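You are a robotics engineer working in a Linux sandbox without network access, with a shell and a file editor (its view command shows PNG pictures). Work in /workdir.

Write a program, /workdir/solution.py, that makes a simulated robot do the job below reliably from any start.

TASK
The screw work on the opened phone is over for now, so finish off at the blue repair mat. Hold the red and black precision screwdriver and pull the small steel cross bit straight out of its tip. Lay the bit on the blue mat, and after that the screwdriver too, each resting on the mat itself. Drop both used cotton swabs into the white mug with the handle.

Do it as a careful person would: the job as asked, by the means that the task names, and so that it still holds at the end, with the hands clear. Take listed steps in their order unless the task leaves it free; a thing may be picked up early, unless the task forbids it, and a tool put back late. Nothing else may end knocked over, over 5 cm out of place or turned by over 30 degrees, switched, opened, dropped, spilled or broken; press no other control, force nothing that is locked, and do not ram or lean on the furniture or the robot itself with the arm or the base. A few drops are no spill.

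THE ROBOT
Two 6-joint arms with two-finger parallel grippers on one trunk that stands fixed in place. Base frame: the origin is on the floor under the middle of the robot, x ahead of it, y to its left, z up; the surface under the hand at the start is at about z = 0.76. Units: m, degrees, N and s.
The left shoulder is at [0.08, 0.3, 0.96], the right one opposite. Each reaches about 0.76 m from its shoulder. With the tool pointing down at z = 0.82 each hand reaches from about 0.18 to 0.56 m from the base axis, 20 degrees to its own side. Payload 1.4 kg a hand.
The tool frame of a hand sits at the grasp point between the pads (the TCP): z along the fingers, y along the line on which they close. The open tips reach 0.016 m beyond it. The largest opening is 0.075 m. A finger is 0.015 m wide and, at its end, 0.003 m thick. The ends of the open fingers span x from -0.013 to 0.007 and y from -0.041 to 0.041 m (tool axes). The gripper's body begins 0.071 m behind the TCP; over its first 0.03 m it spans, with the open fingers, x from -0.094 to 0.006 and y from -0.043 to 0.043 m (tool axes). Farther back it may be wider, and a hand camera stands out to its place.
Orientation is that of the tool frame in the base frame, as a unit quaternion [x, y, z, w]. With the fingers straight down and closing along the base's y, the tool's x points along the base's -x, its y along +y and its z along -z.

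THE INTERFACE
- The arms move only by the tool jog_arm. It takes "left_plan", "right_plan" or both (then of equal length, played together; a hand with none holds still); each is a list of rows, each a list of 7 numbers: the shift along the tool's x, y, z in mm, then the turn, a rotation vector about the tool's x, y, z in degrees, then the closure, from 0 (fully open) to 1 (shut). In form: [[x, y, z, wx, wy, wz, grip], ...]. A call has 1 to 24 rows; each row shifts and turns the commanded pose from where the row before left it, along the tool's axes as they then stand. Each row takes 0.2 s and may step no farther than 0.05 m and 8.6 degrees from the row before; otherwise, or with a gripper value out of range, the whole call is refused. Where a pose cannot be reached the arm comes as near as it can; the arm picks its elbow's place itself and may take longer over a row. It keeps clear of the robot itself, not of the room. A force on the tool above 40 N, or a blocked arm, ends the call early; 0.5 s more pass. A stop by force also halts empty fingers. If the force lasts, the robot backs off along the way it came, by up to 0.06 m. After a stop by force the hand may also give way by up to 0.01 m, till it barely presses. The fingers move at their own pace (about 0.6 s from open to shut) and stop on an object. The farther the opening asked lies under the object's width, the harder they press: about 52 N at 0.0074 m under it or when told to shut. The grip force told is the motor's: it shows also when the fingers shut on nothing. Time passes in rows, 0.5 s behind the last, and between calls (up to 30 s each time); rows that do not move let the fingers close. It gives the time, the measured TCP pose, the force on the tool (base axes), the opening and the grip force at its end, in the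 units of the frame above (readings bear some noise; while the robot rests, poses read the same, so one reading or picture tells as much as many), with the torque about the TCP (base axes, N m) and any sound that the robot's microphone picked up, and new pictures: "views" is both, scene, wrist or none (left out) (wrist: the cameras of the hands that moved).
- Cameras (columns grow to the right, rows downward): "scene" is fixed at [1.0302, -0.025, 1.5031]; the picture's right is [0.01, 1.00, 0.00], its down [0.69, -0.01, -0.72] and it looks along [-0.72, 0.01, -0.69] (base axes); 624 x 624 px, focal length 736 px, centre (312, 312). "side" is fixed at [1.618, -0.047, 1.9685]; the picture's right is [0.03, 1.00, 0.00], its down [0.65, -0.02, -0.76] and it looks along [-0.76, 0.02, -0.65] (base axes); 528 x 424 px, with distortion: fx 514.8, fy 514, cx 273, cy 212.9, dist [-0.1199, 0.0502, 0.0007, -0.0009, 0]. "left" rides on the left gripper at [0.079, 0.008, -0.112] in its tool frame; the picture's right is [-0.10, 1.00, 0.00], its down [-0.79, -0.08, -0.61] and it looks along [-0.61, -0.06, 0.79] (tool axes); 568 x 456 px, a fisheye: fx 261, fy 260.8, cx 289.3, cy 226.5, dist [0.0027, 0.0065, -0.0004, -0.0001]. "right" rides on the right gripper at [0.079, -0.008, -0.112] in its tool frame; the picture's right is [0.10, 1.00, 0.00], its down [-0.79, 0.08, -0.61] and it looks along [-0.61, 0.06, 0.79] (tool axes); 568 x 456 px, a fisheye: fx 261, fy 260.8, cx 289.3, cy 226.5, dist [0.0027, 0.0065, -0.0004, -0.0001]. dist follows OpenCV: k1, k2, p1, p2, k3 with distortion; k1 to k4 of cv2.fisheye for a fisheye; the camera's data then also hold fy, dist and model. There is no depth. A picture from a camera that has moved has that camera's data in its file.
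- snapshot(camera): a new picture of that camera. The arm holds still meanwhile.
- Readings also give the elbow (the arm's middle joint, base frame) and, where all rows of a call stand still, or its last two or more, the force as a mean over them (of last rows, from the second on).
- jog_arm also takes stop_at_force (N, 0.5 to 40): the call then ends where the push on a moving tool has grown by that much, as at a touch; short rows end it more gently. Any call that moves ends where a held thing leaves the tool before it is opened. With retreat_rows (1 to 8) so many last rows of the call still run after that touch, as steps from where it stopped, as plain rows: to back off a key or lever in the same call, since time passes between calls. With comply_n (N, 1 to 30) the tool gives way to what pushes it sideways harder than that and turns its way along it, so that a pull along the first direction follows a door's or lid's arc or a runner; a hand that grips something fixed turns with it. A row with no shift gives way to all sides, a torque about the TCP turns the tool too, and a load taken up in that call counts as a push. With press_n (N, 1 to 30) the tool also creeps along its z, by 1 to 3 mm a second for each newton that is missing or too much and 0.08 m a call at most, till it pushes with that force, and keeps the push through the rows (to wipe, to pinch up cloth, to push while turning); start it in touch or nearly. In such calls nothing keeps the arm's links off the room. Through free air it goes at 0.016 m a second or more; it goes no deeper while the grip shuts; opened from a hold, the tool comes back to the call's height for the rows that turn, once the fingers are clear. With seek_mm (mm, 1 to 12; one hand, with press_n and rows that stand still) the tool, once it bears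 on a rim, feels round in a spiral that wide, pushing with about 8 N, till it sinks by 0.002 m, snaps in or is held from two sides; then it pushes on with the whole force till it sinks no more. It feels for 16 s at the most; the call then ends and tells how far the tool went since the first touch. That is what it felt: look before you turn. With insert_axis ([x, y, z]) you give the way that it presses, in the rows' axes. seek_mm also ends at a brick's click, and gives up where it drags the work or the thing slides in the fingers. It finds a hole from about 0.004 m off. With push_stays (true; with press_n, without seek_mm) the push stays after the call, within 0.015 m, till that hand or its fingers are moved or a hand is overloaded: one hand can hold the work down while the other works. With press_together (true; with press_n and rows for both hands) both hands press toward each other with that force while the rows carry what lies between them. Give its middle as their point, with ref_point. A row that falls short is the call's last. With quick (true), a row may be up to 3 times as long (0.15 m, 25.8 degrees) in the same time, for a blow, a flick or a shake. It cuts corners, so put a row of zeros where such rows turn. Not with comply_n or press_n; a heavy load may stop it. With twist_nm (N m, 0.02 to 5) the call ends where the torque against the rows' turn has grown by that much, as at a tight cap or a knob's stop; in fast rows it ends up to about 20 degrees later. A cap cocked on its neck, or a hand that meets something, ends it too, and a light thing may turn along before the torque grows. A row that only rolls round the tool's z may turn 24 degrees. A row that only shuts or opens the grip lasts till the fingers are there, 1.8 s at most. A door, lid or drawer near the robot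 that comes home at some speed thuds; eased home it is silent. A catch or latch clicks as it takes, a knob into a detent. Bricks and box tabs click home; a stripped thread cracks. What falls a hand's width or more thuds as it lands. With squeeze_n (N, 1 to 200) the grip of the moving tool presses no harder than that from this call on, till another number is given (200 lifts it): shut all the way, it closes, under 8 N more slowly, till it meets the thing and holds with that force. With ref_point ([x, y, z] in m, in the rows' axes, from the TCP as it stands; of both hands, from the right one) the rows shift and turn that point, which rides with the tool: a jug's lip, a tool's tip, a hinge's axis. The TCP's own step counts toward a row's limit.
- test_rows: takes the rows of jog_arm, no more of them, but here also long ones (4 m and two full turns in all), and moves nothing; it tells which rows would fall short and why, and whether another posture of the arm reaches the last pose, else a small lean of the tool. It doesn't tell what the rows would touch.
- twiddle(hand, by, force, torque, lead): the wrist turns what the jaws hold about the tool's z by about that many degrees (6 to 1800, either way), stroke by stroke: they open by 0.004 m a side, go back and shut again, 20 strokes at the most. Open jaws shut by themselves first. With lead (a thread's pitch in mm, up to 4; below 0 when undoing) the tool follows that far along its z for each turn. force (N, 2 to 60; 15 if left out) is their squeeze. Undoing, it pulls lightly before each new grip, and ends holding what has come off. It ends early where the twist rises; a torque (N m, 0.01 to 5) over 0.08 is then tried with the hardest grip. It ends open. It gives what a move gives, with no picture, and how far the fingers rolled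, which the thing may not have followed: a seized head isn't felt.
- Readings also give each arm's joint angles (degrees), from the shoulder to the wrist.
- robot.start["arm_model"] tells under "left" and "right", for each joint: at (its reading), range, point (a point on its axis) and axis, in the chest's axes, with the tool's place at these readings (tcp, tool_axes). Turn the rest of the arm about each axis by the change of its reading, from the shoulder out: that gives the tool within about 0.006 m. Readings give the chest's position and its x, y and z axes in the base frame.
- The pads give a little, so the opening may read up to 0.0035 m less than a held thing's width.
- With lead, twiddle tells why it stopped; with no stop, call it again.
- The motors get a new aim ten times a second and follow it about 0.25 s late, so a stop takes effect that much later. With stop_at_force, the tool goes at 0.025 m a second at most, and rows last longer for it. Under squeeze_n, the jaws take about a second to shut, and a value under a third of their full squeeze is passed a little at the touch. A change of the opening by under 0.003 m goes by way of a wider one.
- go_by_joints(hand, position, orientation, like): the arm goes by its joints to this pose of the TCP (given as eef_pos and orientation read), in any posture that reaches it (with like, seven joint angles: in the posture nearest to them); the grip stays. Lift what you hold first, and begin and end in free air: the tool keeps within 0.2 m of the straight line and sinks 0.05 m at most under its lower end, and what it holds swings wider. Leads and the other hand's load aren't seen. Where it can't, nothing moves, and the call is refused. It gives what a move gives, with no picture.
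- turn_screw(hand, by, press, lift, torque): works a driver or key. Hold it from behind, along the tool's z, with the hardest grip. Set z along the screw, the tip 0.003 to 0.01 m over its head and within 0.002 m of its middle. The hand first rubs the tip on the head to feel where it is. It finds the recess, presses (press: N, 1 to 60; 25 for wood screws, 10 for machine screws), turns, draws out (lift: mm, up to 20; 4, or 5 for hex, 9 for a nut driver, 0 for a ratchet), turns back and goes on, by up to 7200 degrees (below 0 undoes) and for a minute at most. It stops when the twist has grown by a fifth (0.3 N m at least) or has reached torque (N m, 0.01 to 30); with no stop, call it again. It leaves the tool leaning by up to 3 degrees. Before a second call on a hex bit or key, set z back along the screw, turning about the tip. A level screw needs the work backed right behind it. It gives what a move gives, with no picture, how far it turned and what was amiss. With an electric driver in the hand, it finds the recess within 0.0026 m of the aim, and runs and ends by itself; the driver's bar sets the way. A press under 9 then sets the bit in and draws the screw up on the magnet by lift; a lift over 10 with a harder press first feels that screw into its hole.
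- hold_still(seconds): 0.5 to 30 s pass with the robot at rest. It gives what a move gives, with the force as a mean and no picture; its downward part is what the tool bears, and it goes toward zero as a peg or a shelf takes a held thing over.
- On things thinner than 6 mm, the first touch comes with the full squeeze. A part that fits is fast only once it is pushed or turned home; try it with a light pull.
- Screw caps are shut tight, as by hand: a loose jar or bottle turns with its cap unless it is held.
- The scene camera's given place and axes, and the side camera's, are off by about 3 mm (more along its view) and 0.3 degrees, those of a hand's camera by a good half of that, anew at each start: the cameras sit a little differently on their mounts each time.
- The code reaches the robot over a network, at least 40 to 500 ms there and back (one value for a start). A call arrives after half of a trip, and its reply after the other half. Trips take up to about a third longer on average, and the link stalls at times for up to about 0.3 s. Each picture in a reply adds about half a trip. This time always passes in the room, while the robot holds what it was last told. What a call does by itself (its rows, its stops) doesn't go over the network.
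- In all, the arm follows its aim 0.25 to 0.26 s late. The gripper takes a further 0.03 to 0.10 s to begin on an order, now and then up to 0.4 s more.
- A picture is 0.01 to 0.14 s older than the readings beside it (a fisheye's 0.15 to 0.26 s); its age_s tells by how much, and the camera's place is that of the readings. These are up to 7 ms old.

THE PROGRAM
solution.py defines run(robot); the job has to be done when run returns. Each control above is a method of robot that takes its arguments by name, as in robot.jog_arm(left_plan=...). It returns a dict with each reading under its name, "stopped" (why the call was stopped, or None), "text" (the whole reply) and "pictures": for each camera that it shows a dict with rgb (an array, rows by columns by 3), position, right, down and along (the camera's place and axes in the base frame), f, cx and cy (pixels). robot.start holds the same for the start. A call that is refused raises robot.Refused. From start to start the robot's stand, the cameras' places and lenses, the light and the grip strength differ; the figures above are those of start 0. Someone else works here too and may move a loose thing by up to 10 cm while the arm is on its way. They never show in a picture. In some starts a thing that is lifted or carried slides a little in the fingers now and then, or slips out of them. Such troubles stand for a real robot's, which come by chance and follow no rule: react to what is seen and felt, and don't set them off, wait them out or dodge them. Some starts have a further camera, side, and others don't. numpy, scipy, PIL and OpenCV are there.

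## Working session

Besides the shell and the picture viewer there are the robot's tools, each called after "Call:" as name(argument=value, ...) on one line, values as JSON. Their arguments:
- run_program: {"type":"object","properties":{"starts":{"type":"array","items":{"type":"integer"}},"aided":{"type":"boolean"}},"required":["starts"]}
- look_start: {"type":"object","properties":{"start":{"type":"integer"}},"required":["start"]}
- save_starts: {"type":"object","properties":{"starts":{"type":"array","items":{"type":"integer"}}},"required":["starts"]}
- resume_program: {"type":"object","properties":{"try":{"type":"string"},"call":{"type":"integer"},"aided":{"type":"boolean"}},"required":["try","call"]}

Start 0 reads:
clock: 0.0
left_eef_pos: [0.3055, 0.2999, 0.8849]
left_orientation: [0.004, 1.0, 0.002, 0.0]
left_contact_force: [0.2, 0.7, 0.4]
left_wrist_torque: [0.01, -0.02, -0.03]
left_opening: 0.0749
left_grip_force: 0.0
left_joint angles: [0.3, 7.9, 0.0, 118.3, 53.8, 90.3, -0.2]
left_elbow: [0.1163, 0.2999, 1.221]
right_eef_pos: [0.3976, -0.3, 0.8844]
right_orientation: [-0.004, 1.0, -0.003, 0.002]
right_contact_force: [0.6, -0.3, -0.2]
right_wrist_torque: [0.0, -0.01, 0.04]
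right_opening: 0.0749
right_grip_force: 0.0
right_joint angles: [0.2, 26.8, 0.0, 93.3, 59.8, 90.4, -0.3]
right_elbow: [0.199, -0.2991, 1.196]
chest position: [0.0001, 0.0001, 0.9601]
chest axes: [[1.0, 0.0, 0.0], [0.0, 1.0, 0.0], [0.0, 0.0, 1.0]]
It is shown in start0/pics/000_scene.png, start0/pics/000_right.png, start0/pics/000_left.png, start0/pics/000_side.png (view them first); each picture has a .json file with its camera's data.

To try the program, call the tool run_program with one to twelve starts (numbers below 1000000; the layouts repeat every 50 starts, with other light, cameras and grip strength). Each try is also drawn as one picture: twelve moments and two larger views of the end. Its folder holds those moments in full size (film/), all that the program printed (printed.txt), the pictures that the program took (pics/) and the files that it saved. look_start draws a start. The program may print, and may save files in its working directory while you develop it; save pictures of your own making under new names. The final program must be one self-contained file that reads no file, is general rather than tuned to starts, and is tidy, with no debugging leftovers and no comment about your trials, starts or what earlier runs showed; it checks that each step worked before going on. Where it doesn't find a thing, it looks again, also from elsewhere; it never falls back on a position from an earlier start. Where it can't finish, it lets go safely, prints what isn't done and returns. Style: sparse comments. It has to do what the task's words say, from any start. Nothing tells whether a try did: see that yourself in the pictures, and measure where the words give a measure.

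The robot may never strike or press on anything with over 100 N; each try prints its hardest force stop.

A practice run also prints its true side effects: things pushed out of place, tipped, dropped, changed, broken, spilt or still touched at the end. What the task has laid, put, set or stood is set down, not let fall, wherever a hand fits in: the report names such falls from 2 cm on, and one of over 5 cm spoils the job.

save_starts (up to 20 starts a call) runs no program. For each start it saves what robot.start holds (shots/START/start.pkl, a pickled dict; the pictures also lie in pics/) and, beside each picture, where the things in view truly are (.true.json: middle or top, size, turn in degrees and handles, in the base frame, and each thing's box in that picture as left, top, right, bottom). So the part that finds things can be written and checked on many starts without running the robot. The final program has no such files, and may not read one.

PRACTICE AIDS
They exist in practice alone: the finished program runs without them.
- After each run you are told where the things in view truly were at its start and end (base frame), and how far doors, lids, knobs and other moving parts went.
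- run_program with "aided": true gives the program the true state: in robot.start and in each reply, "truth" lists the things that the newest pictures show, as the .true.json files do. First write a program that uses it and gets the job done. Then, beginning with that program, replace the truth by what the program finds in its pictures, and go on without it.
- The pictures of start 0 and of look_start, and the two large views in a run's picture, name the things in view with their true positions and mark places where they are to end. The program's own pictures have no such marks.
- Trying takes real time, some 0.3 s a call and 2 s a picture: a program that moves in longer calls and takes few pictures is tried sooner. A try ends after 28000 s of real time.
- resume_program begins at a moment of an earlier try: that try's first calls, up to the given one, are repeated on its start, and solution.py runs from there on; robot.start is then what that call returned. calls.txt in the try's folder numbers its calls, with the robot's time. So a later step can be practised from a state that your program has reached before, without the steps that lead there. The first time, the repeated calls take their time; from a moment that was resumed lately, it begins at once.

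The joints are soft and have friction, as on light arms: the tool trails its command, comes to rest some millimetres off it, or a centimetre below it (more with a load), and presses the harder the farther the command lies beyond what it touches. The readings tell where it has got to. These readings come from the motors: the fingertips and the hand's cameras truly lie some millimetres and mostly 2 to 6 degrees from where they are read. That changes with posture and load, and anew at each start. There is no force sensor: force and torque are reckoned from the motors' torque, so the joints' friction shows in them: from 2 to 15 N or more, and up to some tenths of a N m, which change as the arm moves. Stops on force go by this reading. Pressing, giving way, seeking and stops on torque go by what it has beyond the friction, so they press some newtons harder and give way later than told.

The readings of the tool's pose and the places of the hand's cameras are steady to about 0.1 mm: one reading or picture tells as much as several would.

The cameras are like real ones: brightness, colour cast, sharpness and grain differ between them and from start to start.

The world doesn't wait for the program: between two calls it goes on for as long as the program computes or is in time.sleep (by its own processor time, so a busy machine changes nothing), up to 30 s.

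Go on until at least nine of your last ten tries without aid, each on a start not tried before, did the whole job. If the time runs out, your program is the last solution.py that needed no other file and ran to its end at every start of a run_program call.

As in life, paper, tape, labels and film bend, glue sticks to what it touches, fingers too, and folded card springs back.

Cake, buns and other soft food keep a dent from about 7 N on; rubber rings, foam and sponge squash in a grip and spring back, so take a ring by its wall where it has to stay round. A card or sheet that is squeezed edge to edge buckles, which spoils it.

```bash
cd /workdir; ls -laR . | head -50; cat start0/pics/*.json; nproc; python3 -V; python3 -c "import cv2,scipy,numpy;print(cv2.__version__,scipy.__version__,numpy.__version__)"; pip list 2>/dev/null
```

```text
.:
total 16
drwxr-xr-x  4 agent agent 4096 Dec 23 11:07 .
drwxr-xr-x 22 root  root  4096 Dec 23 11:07 ..
drwxr-xr-x  2 agent agent 4096 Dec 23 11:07 pics
drwxr-xr-x  3 agent agent 4096 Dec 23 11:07 start0

./pics:
total 8
drwxr-xr-x 2 agent agent 4096 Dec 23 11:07 .
drwxr-xr-x 4 agent agent 4096 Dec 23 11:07 ..

./start0:
total 12
drwxr-xr-x 3 agent agent 4096 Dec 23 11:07 .
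drwxr-xr-x 4 agent agent 4096 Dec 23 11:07 ..
drwxr-xr-x 2 agent agent 4096 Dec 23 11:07 pics

./start0/pics:
total 1688
drwxr-xr-x 2 agent agent   4096 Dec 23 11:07 .
drwxr-xr-x 3 agent agent   4096 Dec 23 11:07 ..
-rw-r--r-- 1 agent agent    274 Jan  1  1970 000_left.json
-rw-r--r-- 1 agent agent 375315 Jan  1  1970 000_left.png
-rw-r--r-- 1 agent agent    276 Jan  1  1970 000_right.json
-rw-r--r-- 1 agent agent 413910 Jan  1  1970 000_right.png
-rw-r--r-- 1 agent agent    197 Jan  1  1970 000_scene.json
-rw-r--r-- 1 agent agent 590921 Jan  1  1970 000_scene.png
-rw-r--r-- 1 agent agent    275 Jan  1  1970 000_side.json
-rw-r--r-- 1 agent agent 314745 Jan  1  1970 000_side.png
{"position": [0.2271, 0.3075, 0.997], "right": [0.1059, 0.9943, 0.0054], "down": [0.7863, -0.087, 0.6116], "along": [0.6087, -0.0605, -0.7911], "f": 261.0, "cx": 289.3, "cy": 226.5, "fy": 260.8, "dist": [0.0027, 0.0065, -0.0004, -0.0001], "model": "fisheye", "age_s": 0.198}{"position": [0.3186, -0.3074, 0.9968], "right": [-0.1057, 0.9944, -0.0066], "down": [0.7851, 0.0876, 0.6131], "along": [0.6103, 0.0596, -0.7899], "f": 261.0, "cx": 289.3, "cy": 226.5, "fy": 260.8, "dist": [0.0027, 0.0065, -0.0004, -0.0001], "model": "fisheye", "age_s": 0.18}{"position": [1.0302, -0.025, 1.5031], "right": [0.0112, 0.9999, 0.0], "down": [0.6943, -0.0078, -0.7196], "along": [-0.7196, 0.0081, -0.6944], "f": 735.6, "cx": 312.0, "cy": 312.0, "age_s": 0.119}{"position": [1.618, -0.047, 1.9685], "right": [0.0325, 0.9995, 0.0], "down": [0.6487, -0.0211, -0.7607], "along": [-0.7603, 0.0247, -0.6491], "f": 514.8, "cx": 273.0, "cy": 212.9, "fy": 514.0, "dist": [-0.1199, 0.0502, 0.0007, -0.0009, 0], "model": "radial", "age_s": 0.112}2
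Python 3.13.15
4.12.0 1.16.1 2.3.5
```

View /workdir/start0/pics/000_scene.png

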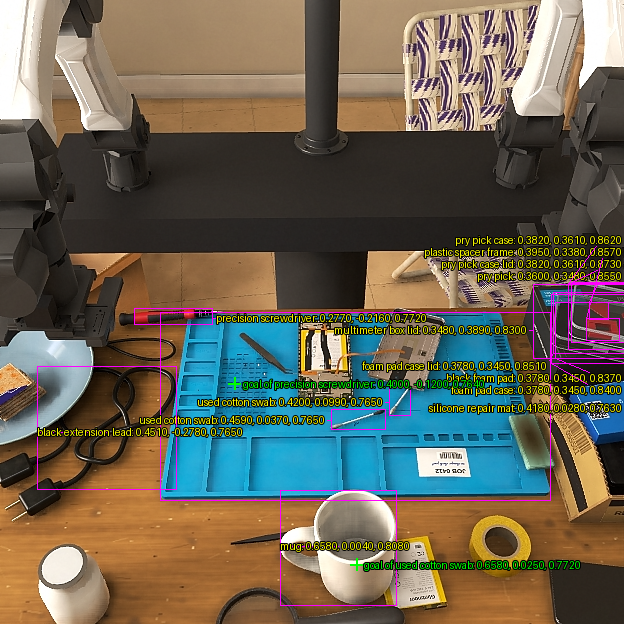

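View /workdir/start0/pics/000_right.png

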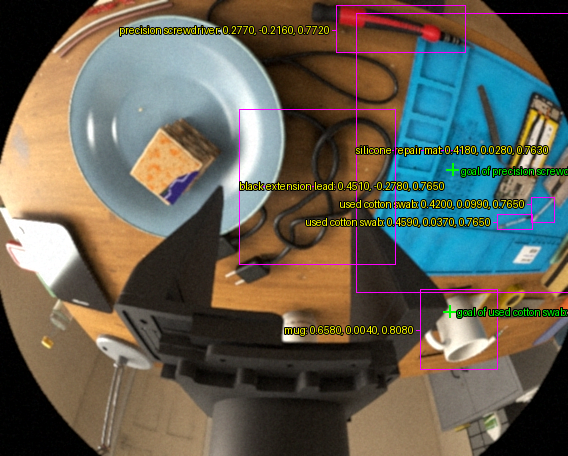

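View /workdir/start0/pics/000_left.png

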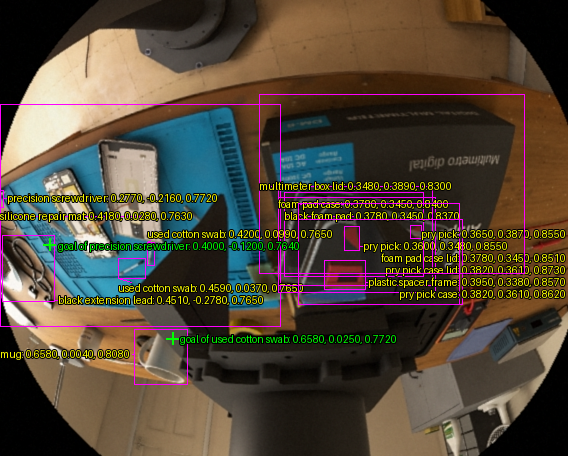

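View /workdir/start0/pics/000_side.png

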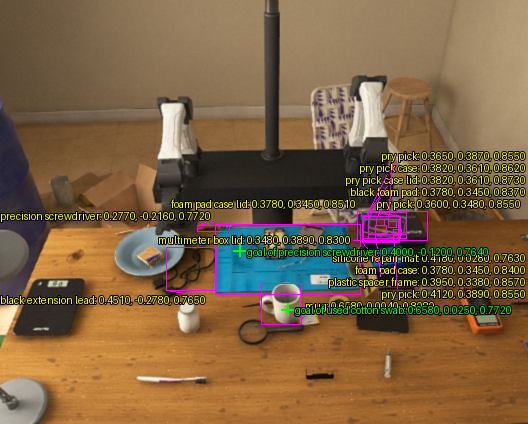

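Call:
save_starts(starts=[0,1,2,3,4,5,6,7,8,9,10,11,12,13,14,15,16,17,18,19])

```text
shots/0: start.pkl, pics/000_scene.true.json, pics/000_right.true.json, pics/000_left.true.json, pics/000_side.true.json
shots/1: start.pkl, pics/000_scene.true.json, pics/000_right.true.json, pics/000_left.true.json, pics/000_side.true.json
shots/2: start.pkl, pics/000_scene.true.json, pics/000_right.true.json, pics/000_left.true.json, pics/000_side.true.json
shots/3: start.pkl, pics/000_scene.true.json, pics/000_right.true.json, pics/000_left.true.json, pics/000_side.true.json
shots/4: start.pkl, pics/000_scene.true.json, pics/000_right.true.json, pics/000_left.true.json, pics/000_side.true.json
shots/5: start.pkl, pics/000_scene.true.json, pics/000_right.true.json, pics/000_left.true.json, pics/000_side.true.json
shots/6: start.pkl, pics/000_scene.true.json, pics/000_right.true.json, pics/000_left.true.json, pics/000_side.true.json
shots/7: start.pkl, pics/000_scene.true.json, pics/000_right.true.json, pics/000_left.true.json, pics/000_side.true.json
shots/8: start.pkl, pics/000_scene.true.json, pics/000_right.true.json, pics/000_left.true.json, pics/000_side.true.json
shots/9: start.pkl, pics/000_scene.true.json, pics/000_right.true.json, pics/000_left.true.json, pics/000_side.true.json
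shots/10: start.pkl, pics/000_scene.true.json, pics/000_right.true.json, pics/000_left.true.json, pics/000_side.true.json
shots/11: start.pkl, pics/000_scene.true.json, pics/000_right.true.json, pics/000_left.true.json, pics/000_side.true.json
shots/12: start.pkl, pics/000_scene.true.json, pics/000_right.true.json, pics/000_left.true.json, pics/000_side.true.json
shots/13: start.pkl, pics/000_scene.true.json, pics/000_right.true.json, pics/000_left.true.json, pics/000_side.true.json
shots/14: start.pkl, pics/000_scene.true.json, pics/000_right.true.json, pics/000_left.true.json, pics/000_side.true.json
shots/15: start.pkl, pics/000_scene.true.json, pics/000_right.true.json, pics/000_left.true.json, pics/000_side.true.json
shots/16: start.pkl, pics/000_scene.true.json, pics/000_right.true.json, pics/000_left.true.json, pics/000_side.true.json
shots/17: start.pkl, pics/000_scene.true.json, pics/000_right.true.json, pics/000_left.true.json, pics/000_side.true.json
shots/18: start.pkl, pics/000_scene.true.json, pics/000_right.true.json, pics/000_left.true.json, pics/000_side.true.json
shots/19: start.pkl, pics/000_scene.true.json, pics/000_right.true.json, pics/000_left.true.json, pics/000_side.true.json
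```

```bash
cd /workdir; ls -R shots | head -40; cat shots/0/pics/*scene*.true.json
```

```text
shots:
0
1
10
11
12
13
14
15
16
17
18
19
2
3
4
5
6
7
8
9

shots/0:
pics
start.pkl

shots/0/pics:
000_left.json
000_left.png
000_left.true.json
000_right.json
000_right.png
000_right.true.json
000_scene.json
000_scene.png
000_scene.true.json
000_side.json
000_side.png
000_side.true.json

{"time_s": 0.0, "things": [{"name": "precision screwdriver", "centre": [0.277, -0.216, 0.772], "size": [0.018, 0.018, 0.109], "yaw": 10.0, "tilt": 87, "foot_top_z": [0.758, 0.787], "box": [134, 308, 212, 324]}, {"name": "silicone repair mat", "centre": [0.418, 0.028, 0.763], "size": [0.449, 0.3, 0.006], "yaw": -90.0, "tilt": 0, "foot_top_z": [0.76, 0.766], "box": [160, 312, 550, 500]}, {"name": "used cotton swab", "centre": [0.459, 0.037, 0.765], "size": [0.072, 0.004, 0.005], "yaw": -69.0, "tilt": 30, "foot_top_z": [0.762, 0.768], "box": [331, 409, 385, 429]}, {"name": "mug", "centre": [0.658, 0.004, 0.808], "size": [0.116, 0.078, 0.095], "yaw": -90.0, "tilt": 4, "foot_top_z": [0.757, 0.86], "handles": [[0.658, -0.05, 0.813]], "box": [280, 490, 396, 605]}, {"name": "used cotton swab", "centre": [0.42, 0.099, 0.765], "size": [0.074, 0.004, 0.005], "yaw": 147.0, "tilt": 29, "foot_top_z": [0.762, 0.769], "box": [389, 387, 410, 415]}, {"name": "pry pick", "centre": [0.36, 0.348, 0.855], "size": [0.026, 0.029, 0.001], "yaw": -80.0, "tilt": 0, "foot_top_z": [0.854, 0.855], "box": [589, 302, 608, 319]}, {"name": "foam pad case lid", "centre": [0.378, 0.345, 0.851], "handles": [[0.42, 0.331, 0.849]], "moves": "turns", "axis": [-0.33, -0.95, 0.0], "pivot": [0.336, 0.36, 0.85], "now": -0.0, "shut_open": [0.0, 170.0], "box": [553, 292, 624, 353]}, {"name": "black foam pad", "centre": [0.378, 0.345, 0.837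], "size": [0.105, 0.075, 0.008], "yaw": -109.0, "tilt": 0, "foot_top_z": [0.833, 0.841], "box": [555, 302, 624, 358]}, {"name": "foam pad case", "centre": [0.378, 0.345, 0.84], "size": [0.116, 0.086, 0.019], "yaw": -109.0, "tilt": 0, "foot_top_z": [0.831, 0.85], "box": [551, 294, 624, 363]}, {"name": "pry pick case lid", "centre": [0.382, 0.361, 0.873], "handles": [[0.424, 0.347, 0.87]], "moves": "turns", "axis": [-0.33, -0.95, 0.0], "pivot": [0.34, 0.376, 0.871], "now": -0.0, "shut_open": [0.0, 170.0], "box": [571, 282, 624, 342]}, {"name": "plastic spacer frame", "centre": [0.395, 0.338, 0.857], "size": [0.036, 0.028, 0.007], "yaw": -100.0, "tilt": 0, "foot_top_z": [0.854, 0.861], "box": [586, 318, 619, 340]}, {"name": "pry pick case", "centre": [0.382, 0.361, 0.862], "size": [0.116, 0.086, 0.019], "yaw": -109.0, "tilt": 0, "foot_top_z": [0.852, 0.871], "box": [568, 283, 624, 349]}, {"name": "pry pick", "centre": [0.365, 0.387, 0.855], "size": [0.026, 0.029, 0.001], "yaw": 60.0, "tilt": 0, "foot_top_z": [0.854, 0.855]}, {"name": "multimeter box lid", "centre": [0.348, 0.389, 0.83], "handles": [[0.352, 0.285, 0.83]], "moves": "turns", "axis": [-1.0, -0.04, 0.0], "pivot": [0.343, 0.494, 0.83], "now": -0.0, "shut_open": [0.0, 150.0], "box": [533, 284, 624, 358]}, {"name": "black extension lead", "centre": [0.451, -0.278, 0.765], "corners": [[0.518, -0.261, 0.765], [0.383, -0.208, 0.764], [0.377, -0.327, 0.763], [0.521, -0.355, 0.768]], "top_z": 0.771, "box": [37, 366, 176, 489]}, {"name": "pry pick", "centre": [0.412, 0.389, 0.855], "size": [0.026, 0.029, 0.001], "yaw": -10.0, "tilt": 0, "foot_top_z": [0.854, 0.855]}]}
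```

Call:
save_starts(starts=[20,21,22,23,24,25,26,27,28,29,30,31,32,33,34,35,36,37,38,39])

```text
shots/20: start.pkl, pics/000_scene.true.json, pics/000_right.true.json, pics/000_left.true.json, pics/000_side.true.json
shots/21: start.pkl, pics/000_scene.true.json, pics/000_right.true.json, pics/000_left.true.json, pics/000_side.true.json
shots/22: start.pkl, pics/000_scene.true.json, pics/000_right.true.json, pics/000_left.true.json, pics/000_side.true.json
shots/23: start.pkl, pics/000_scene.true.json, pics/000_right.true.json, pics/000_left.true.json, pics/000_side.true.json
shots/24: start.pkl, pics/000_scene.true.json, pics/000_right.true.json, pics/000_left.true.json, pics/000_side.true.json
shots/25: start.pkl, pics/000_scene.true.json, pics/000_right.true.json, pics/000_left.true.json, pics/000_side.true.json
shots/26: start.pkl, pics/000_scene.true.json, pics/000_right.true.json, pics/000_left.true.json, pics/000_side.true.json
shots/27: start.pkl, pics/000_scene.true.json, pics/000_right.true.json, pics/000_left.true.json, pics/000_side.true.json
shots/28: start.pkl, pics/000_scene.true.json, pics/000_right.true.json, pics/000_left.true.json, pics/000_side.true.json
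shots/29: start.pkl, pics/000_scene.true.json, pics/000_right.true.json, pics/000_left.true.json, pics/000_side.true.json
shots/30: start.pkl, pics/000_scene.true.json, pics/000_right.true.json, pics/000_left.true.json, pics/000_side.true.json
shots/31: start.pkl, pics/000_scene.true.json, pics/000_right.true.json, pics/000_left.true.json, pics/000_side.true.json
shots/32: start.pkl, pics/000_scene.true.json, pics/000_right.true.json, pics/000_left.true.json, pics/000_side.true.json
shots/33: start.pkl, pics/000_scene.true.json, pics/000_right.true.json, pics/000_left.true.json, pics/000_side.true.json
shots/34: start.pkl, pics/000_scene.true.json, pics/000_right.true.json, pics/000_left.true.json, pics/000_side.true.json
shots/35: start.pkl, pics/000_scene.true.json, pics/000_right.true.json, pics/000_left.true.json, pics/000_side.true.json
shots/36: start.pkl, pics/000_scene.true.json, pics/000_right.true.json, pics/000_left.true.json, pics/000_side.true.json
shots/37: start.pkl, pics/000_scene.true.json, pics/000_right.true.json, pics/000_left.true.json, pics/000_side.true.json
shots/38: start.pkl, pics/000_scene.true.json, pics/000_right.true.json, pics/000_left.true.json, pics/000_side.true.json
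shots/39: start.pkl, pics/000_scene.true.json, pics/000_right.true.json, pics/000_left.true.json, pics/000_side.true.json
```

```bash
cd /workdir; mkdir -p tmp; cat > mont.py <<'E'
import sys,cv2,numpy as np
def mont(ims,cols,out,scale=1):
    h=max(i.shape[0] for i in ims);w=max(i.shape[1] for i in ims)
    rows=(len(ims)+cols-1)//cols
    M=np.zeros((rows*h,cols*w,3),np.uint8)
    for k,i in enumerate(ims):
        M[k//cols*h:k//cols*h+i.shape[0],k%cols*w:k%cols*w+i.shape[1]]=i
    if scale!=1:M=cv2.resize(M,None,fx=scale,fy=scale,interpolation=cv2.INTER_CUBIC if scale>1 else cv2.INTER_AREA)
    cv2.imwrite(out,M)
if __name__=='__main__':
    mont([cv2.imread(f) for f in sys.argv[4:]],int(sys.argv[2]),sys.argv[1],float(sys.argv[3]))
E
python3 - <<'E'
import cv2
from mont import mont
for a in (0,9):
    ims=[]
    for s in range(a,a+9):
        i=cv2.imread(f'shots/{s}/pics/000_scene.png')[200:].copy()
        cv2.putText(i,str(s),(5,25),0,1,(0,255,0),2); ims.append(i)
    mont(ims,3,f'tmp/m{a}.png')
import pickle
d=pickle.load(open('shots/0/start.pkl','rb'))
for k,v in d.items():
    if k!='pictures':print(k,':',v)
print({k:list(v) for k,v in d['pictures'].items()})
E
```

```text
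stopped : None
text : clock: 0.0
left_eef_pos: [0.3055, 0.2999, 0.8849]
left_orientation: [0.004, 1.0, 0.002, 0.0]
left_contact_force: [0.2, 0.7, 0.4]
left_wrist_torque: [0.01, -0.02, -0.03]
left_opening: 0.0749
left_grip_force: 0.0
left_joint angles: [0.3, 7.9, 0.0, 118.3, 53.8, 90.3, -0.2]
left_elbow: [0.1163, 0.2999, 1.221]
right_eef_pos: [0.3976, -0.3, 0.8844]
right_orientation: [-0.004, 1.0, -0.003, 0.002]
right_contact_force: [0.6, -0.3, -0.2]
right_wrist_torque: [0.0, -0.01, 0.04]
right_opening: 0.0749
right_grip_force: 0.0
right_joint angles: [0.2, 26.8, 0.0, 93.3, 59.8, 90.4, -0.3]
right_elbow: [0.199, -0.2991, 1.196]
chest position: [0.0001, 0.0001, 0.9601]
chest axes: [[1.0, 0.0, 0.0], [0.0, 1.0, 0.0], [0.0, 0.0, 1.0]]
clock : 0.0
left_eef_pos : [0.3055, 0.2999, 0.8849]
left_orientation : [0.004, 1.0, 0.002, 0.0]
left_contact_force : [0.2, 0.7, 0.4]
left_wrist_torque : [0.01, -0.02, -0.03]
left_opening : 0.0749
left_grip_force : 0.0
left_joint angles : [0.3, 7.9, 0.0, 118.3, 53.8, 90.3, -0.2]
left_elbow : [0.1163, 0.2999, 1.221]
right_eef_pos : [0.3976, -0.3, 0.8844]
right_orientation : [-0.004, 1.0, -0.003, 0.002]
right_contact_force : [0.6, -0.3, -0.2]
right_wrist_torque : [0.0, -0.01, 0.04]
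right_opening : 0.0749
right_grip_force : 0.0
right_joint angles : [0.2, 26.8, 0.0, 93.3, 59.8, 90.4, -0.3]
right_elbow : [0.199, -0.2991, 1.196]
chest position : [0.0001, 0.0001, 0.9601]
chest axes : [[1.0, 0.0, 0.0], [0.0, 1.0, 0.0], [0.0, 0.0, 1.0]]
arm_model : {'left': {'at': [0.3, 7.92, 0.0, 118.29, 53.75, 90.33, -0.21], 'range': [[-148.0, 173.0], [-88.0, 118.0], [0.0, 0.0], [2.0, 175.0], [-88.0, 88.0], [2.0, 178.0], [-118.0, 118.0]], 'point': [[0.06, 0.3, -0.0409], [0.08, 0.2999, 0.0], [0.08, 0.2999, 0.0], [0.1164, 0.2997, 0.2615], [0.3495, 0.2985, 0.1651], [0.389, 0.2983, 0.0912], [0.3496, 0.2987, 0.0558]], 'axis': [[0.0, 0.0, -1.0], [0.0052, 1.0, 0.0], [0.0, 0.0, 0.0], [0.0052, 1.0, 0.0], [0.0052, 1.0, 0.0], [1.0, -0.0052, 0.0006], [-0.0007, -0.0058, 1.0]], 'slides': [False, False, False, False, False, False, False], 'tcp': [0.3056, 0.2998, -0.0752], 'tool_axes': [[-1.0, 0.0088, -0.0006], [0.0088, 0.9999, 0.0058], [0.0007, 0.0058, -1.0]]}, 'right': {'at': [0.2, 26.79, 0.0, 93.26, 59.79, 90.35, -0.26], 'range': [[-148.0, 173.0], [-88.0, 118.0], [0.0, 0.0], [2.0, 175.0], [-88.0, 88.0], [2.0, 178.0], [-118.0, 118.0]], 'point': [[0.06, -0.3, -0.0409], [0.08, -0.2999, 0.0], [0.08, -0.2999, 0.0], [0.199, -0.2995, 0.2357], [0.4411, -0.2986, 0.1649], [0.4808, -0.2985, 0.0911], [0.4414, -0.2989, 0.0556]], 'axis': [[0.0, 0.0, 1.0], [-0.0035, 1.0, 0.0], [0.0, 0.0, 0.0], [-0.0035, 1.0, 0.0], [-0.0035, 1.0, 0.0], [-1.0, -0.0035, -0.0028], [0.0029, -0.0061, -1.0]], 'slides': [False, False, False, False, False, False, False], 'tcp': [0.3978, -0.3, -0.0755], 'tool_axes': [[-1.0, -0.0081, -0.0028], [-0.0081, 0.9999, -0.0061], [0.0029, -0.0061, -1.0]]}}
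{'scene': ['position', 'right', 'down', 'along', 'f', 'cx', 'cy', 'age_s', 'rgb'], 'right': ['position', 'right', 'down', 'along', 'f', 'cx', 'cy', 'fy', 'dist', 'model', 'age_s', 'rgb'], 'left': ['position', 'right', 'down', 'along', 'f', 'cx', 'cy', 'fy', 'dist', 'model', 'age_s', 'rgb'], 'side': ['position', 'right', 'down', 'along', 'f', 'cx', 'cy', 'fy', 'dist', 'model', 'age_s', 'rgb']}
```

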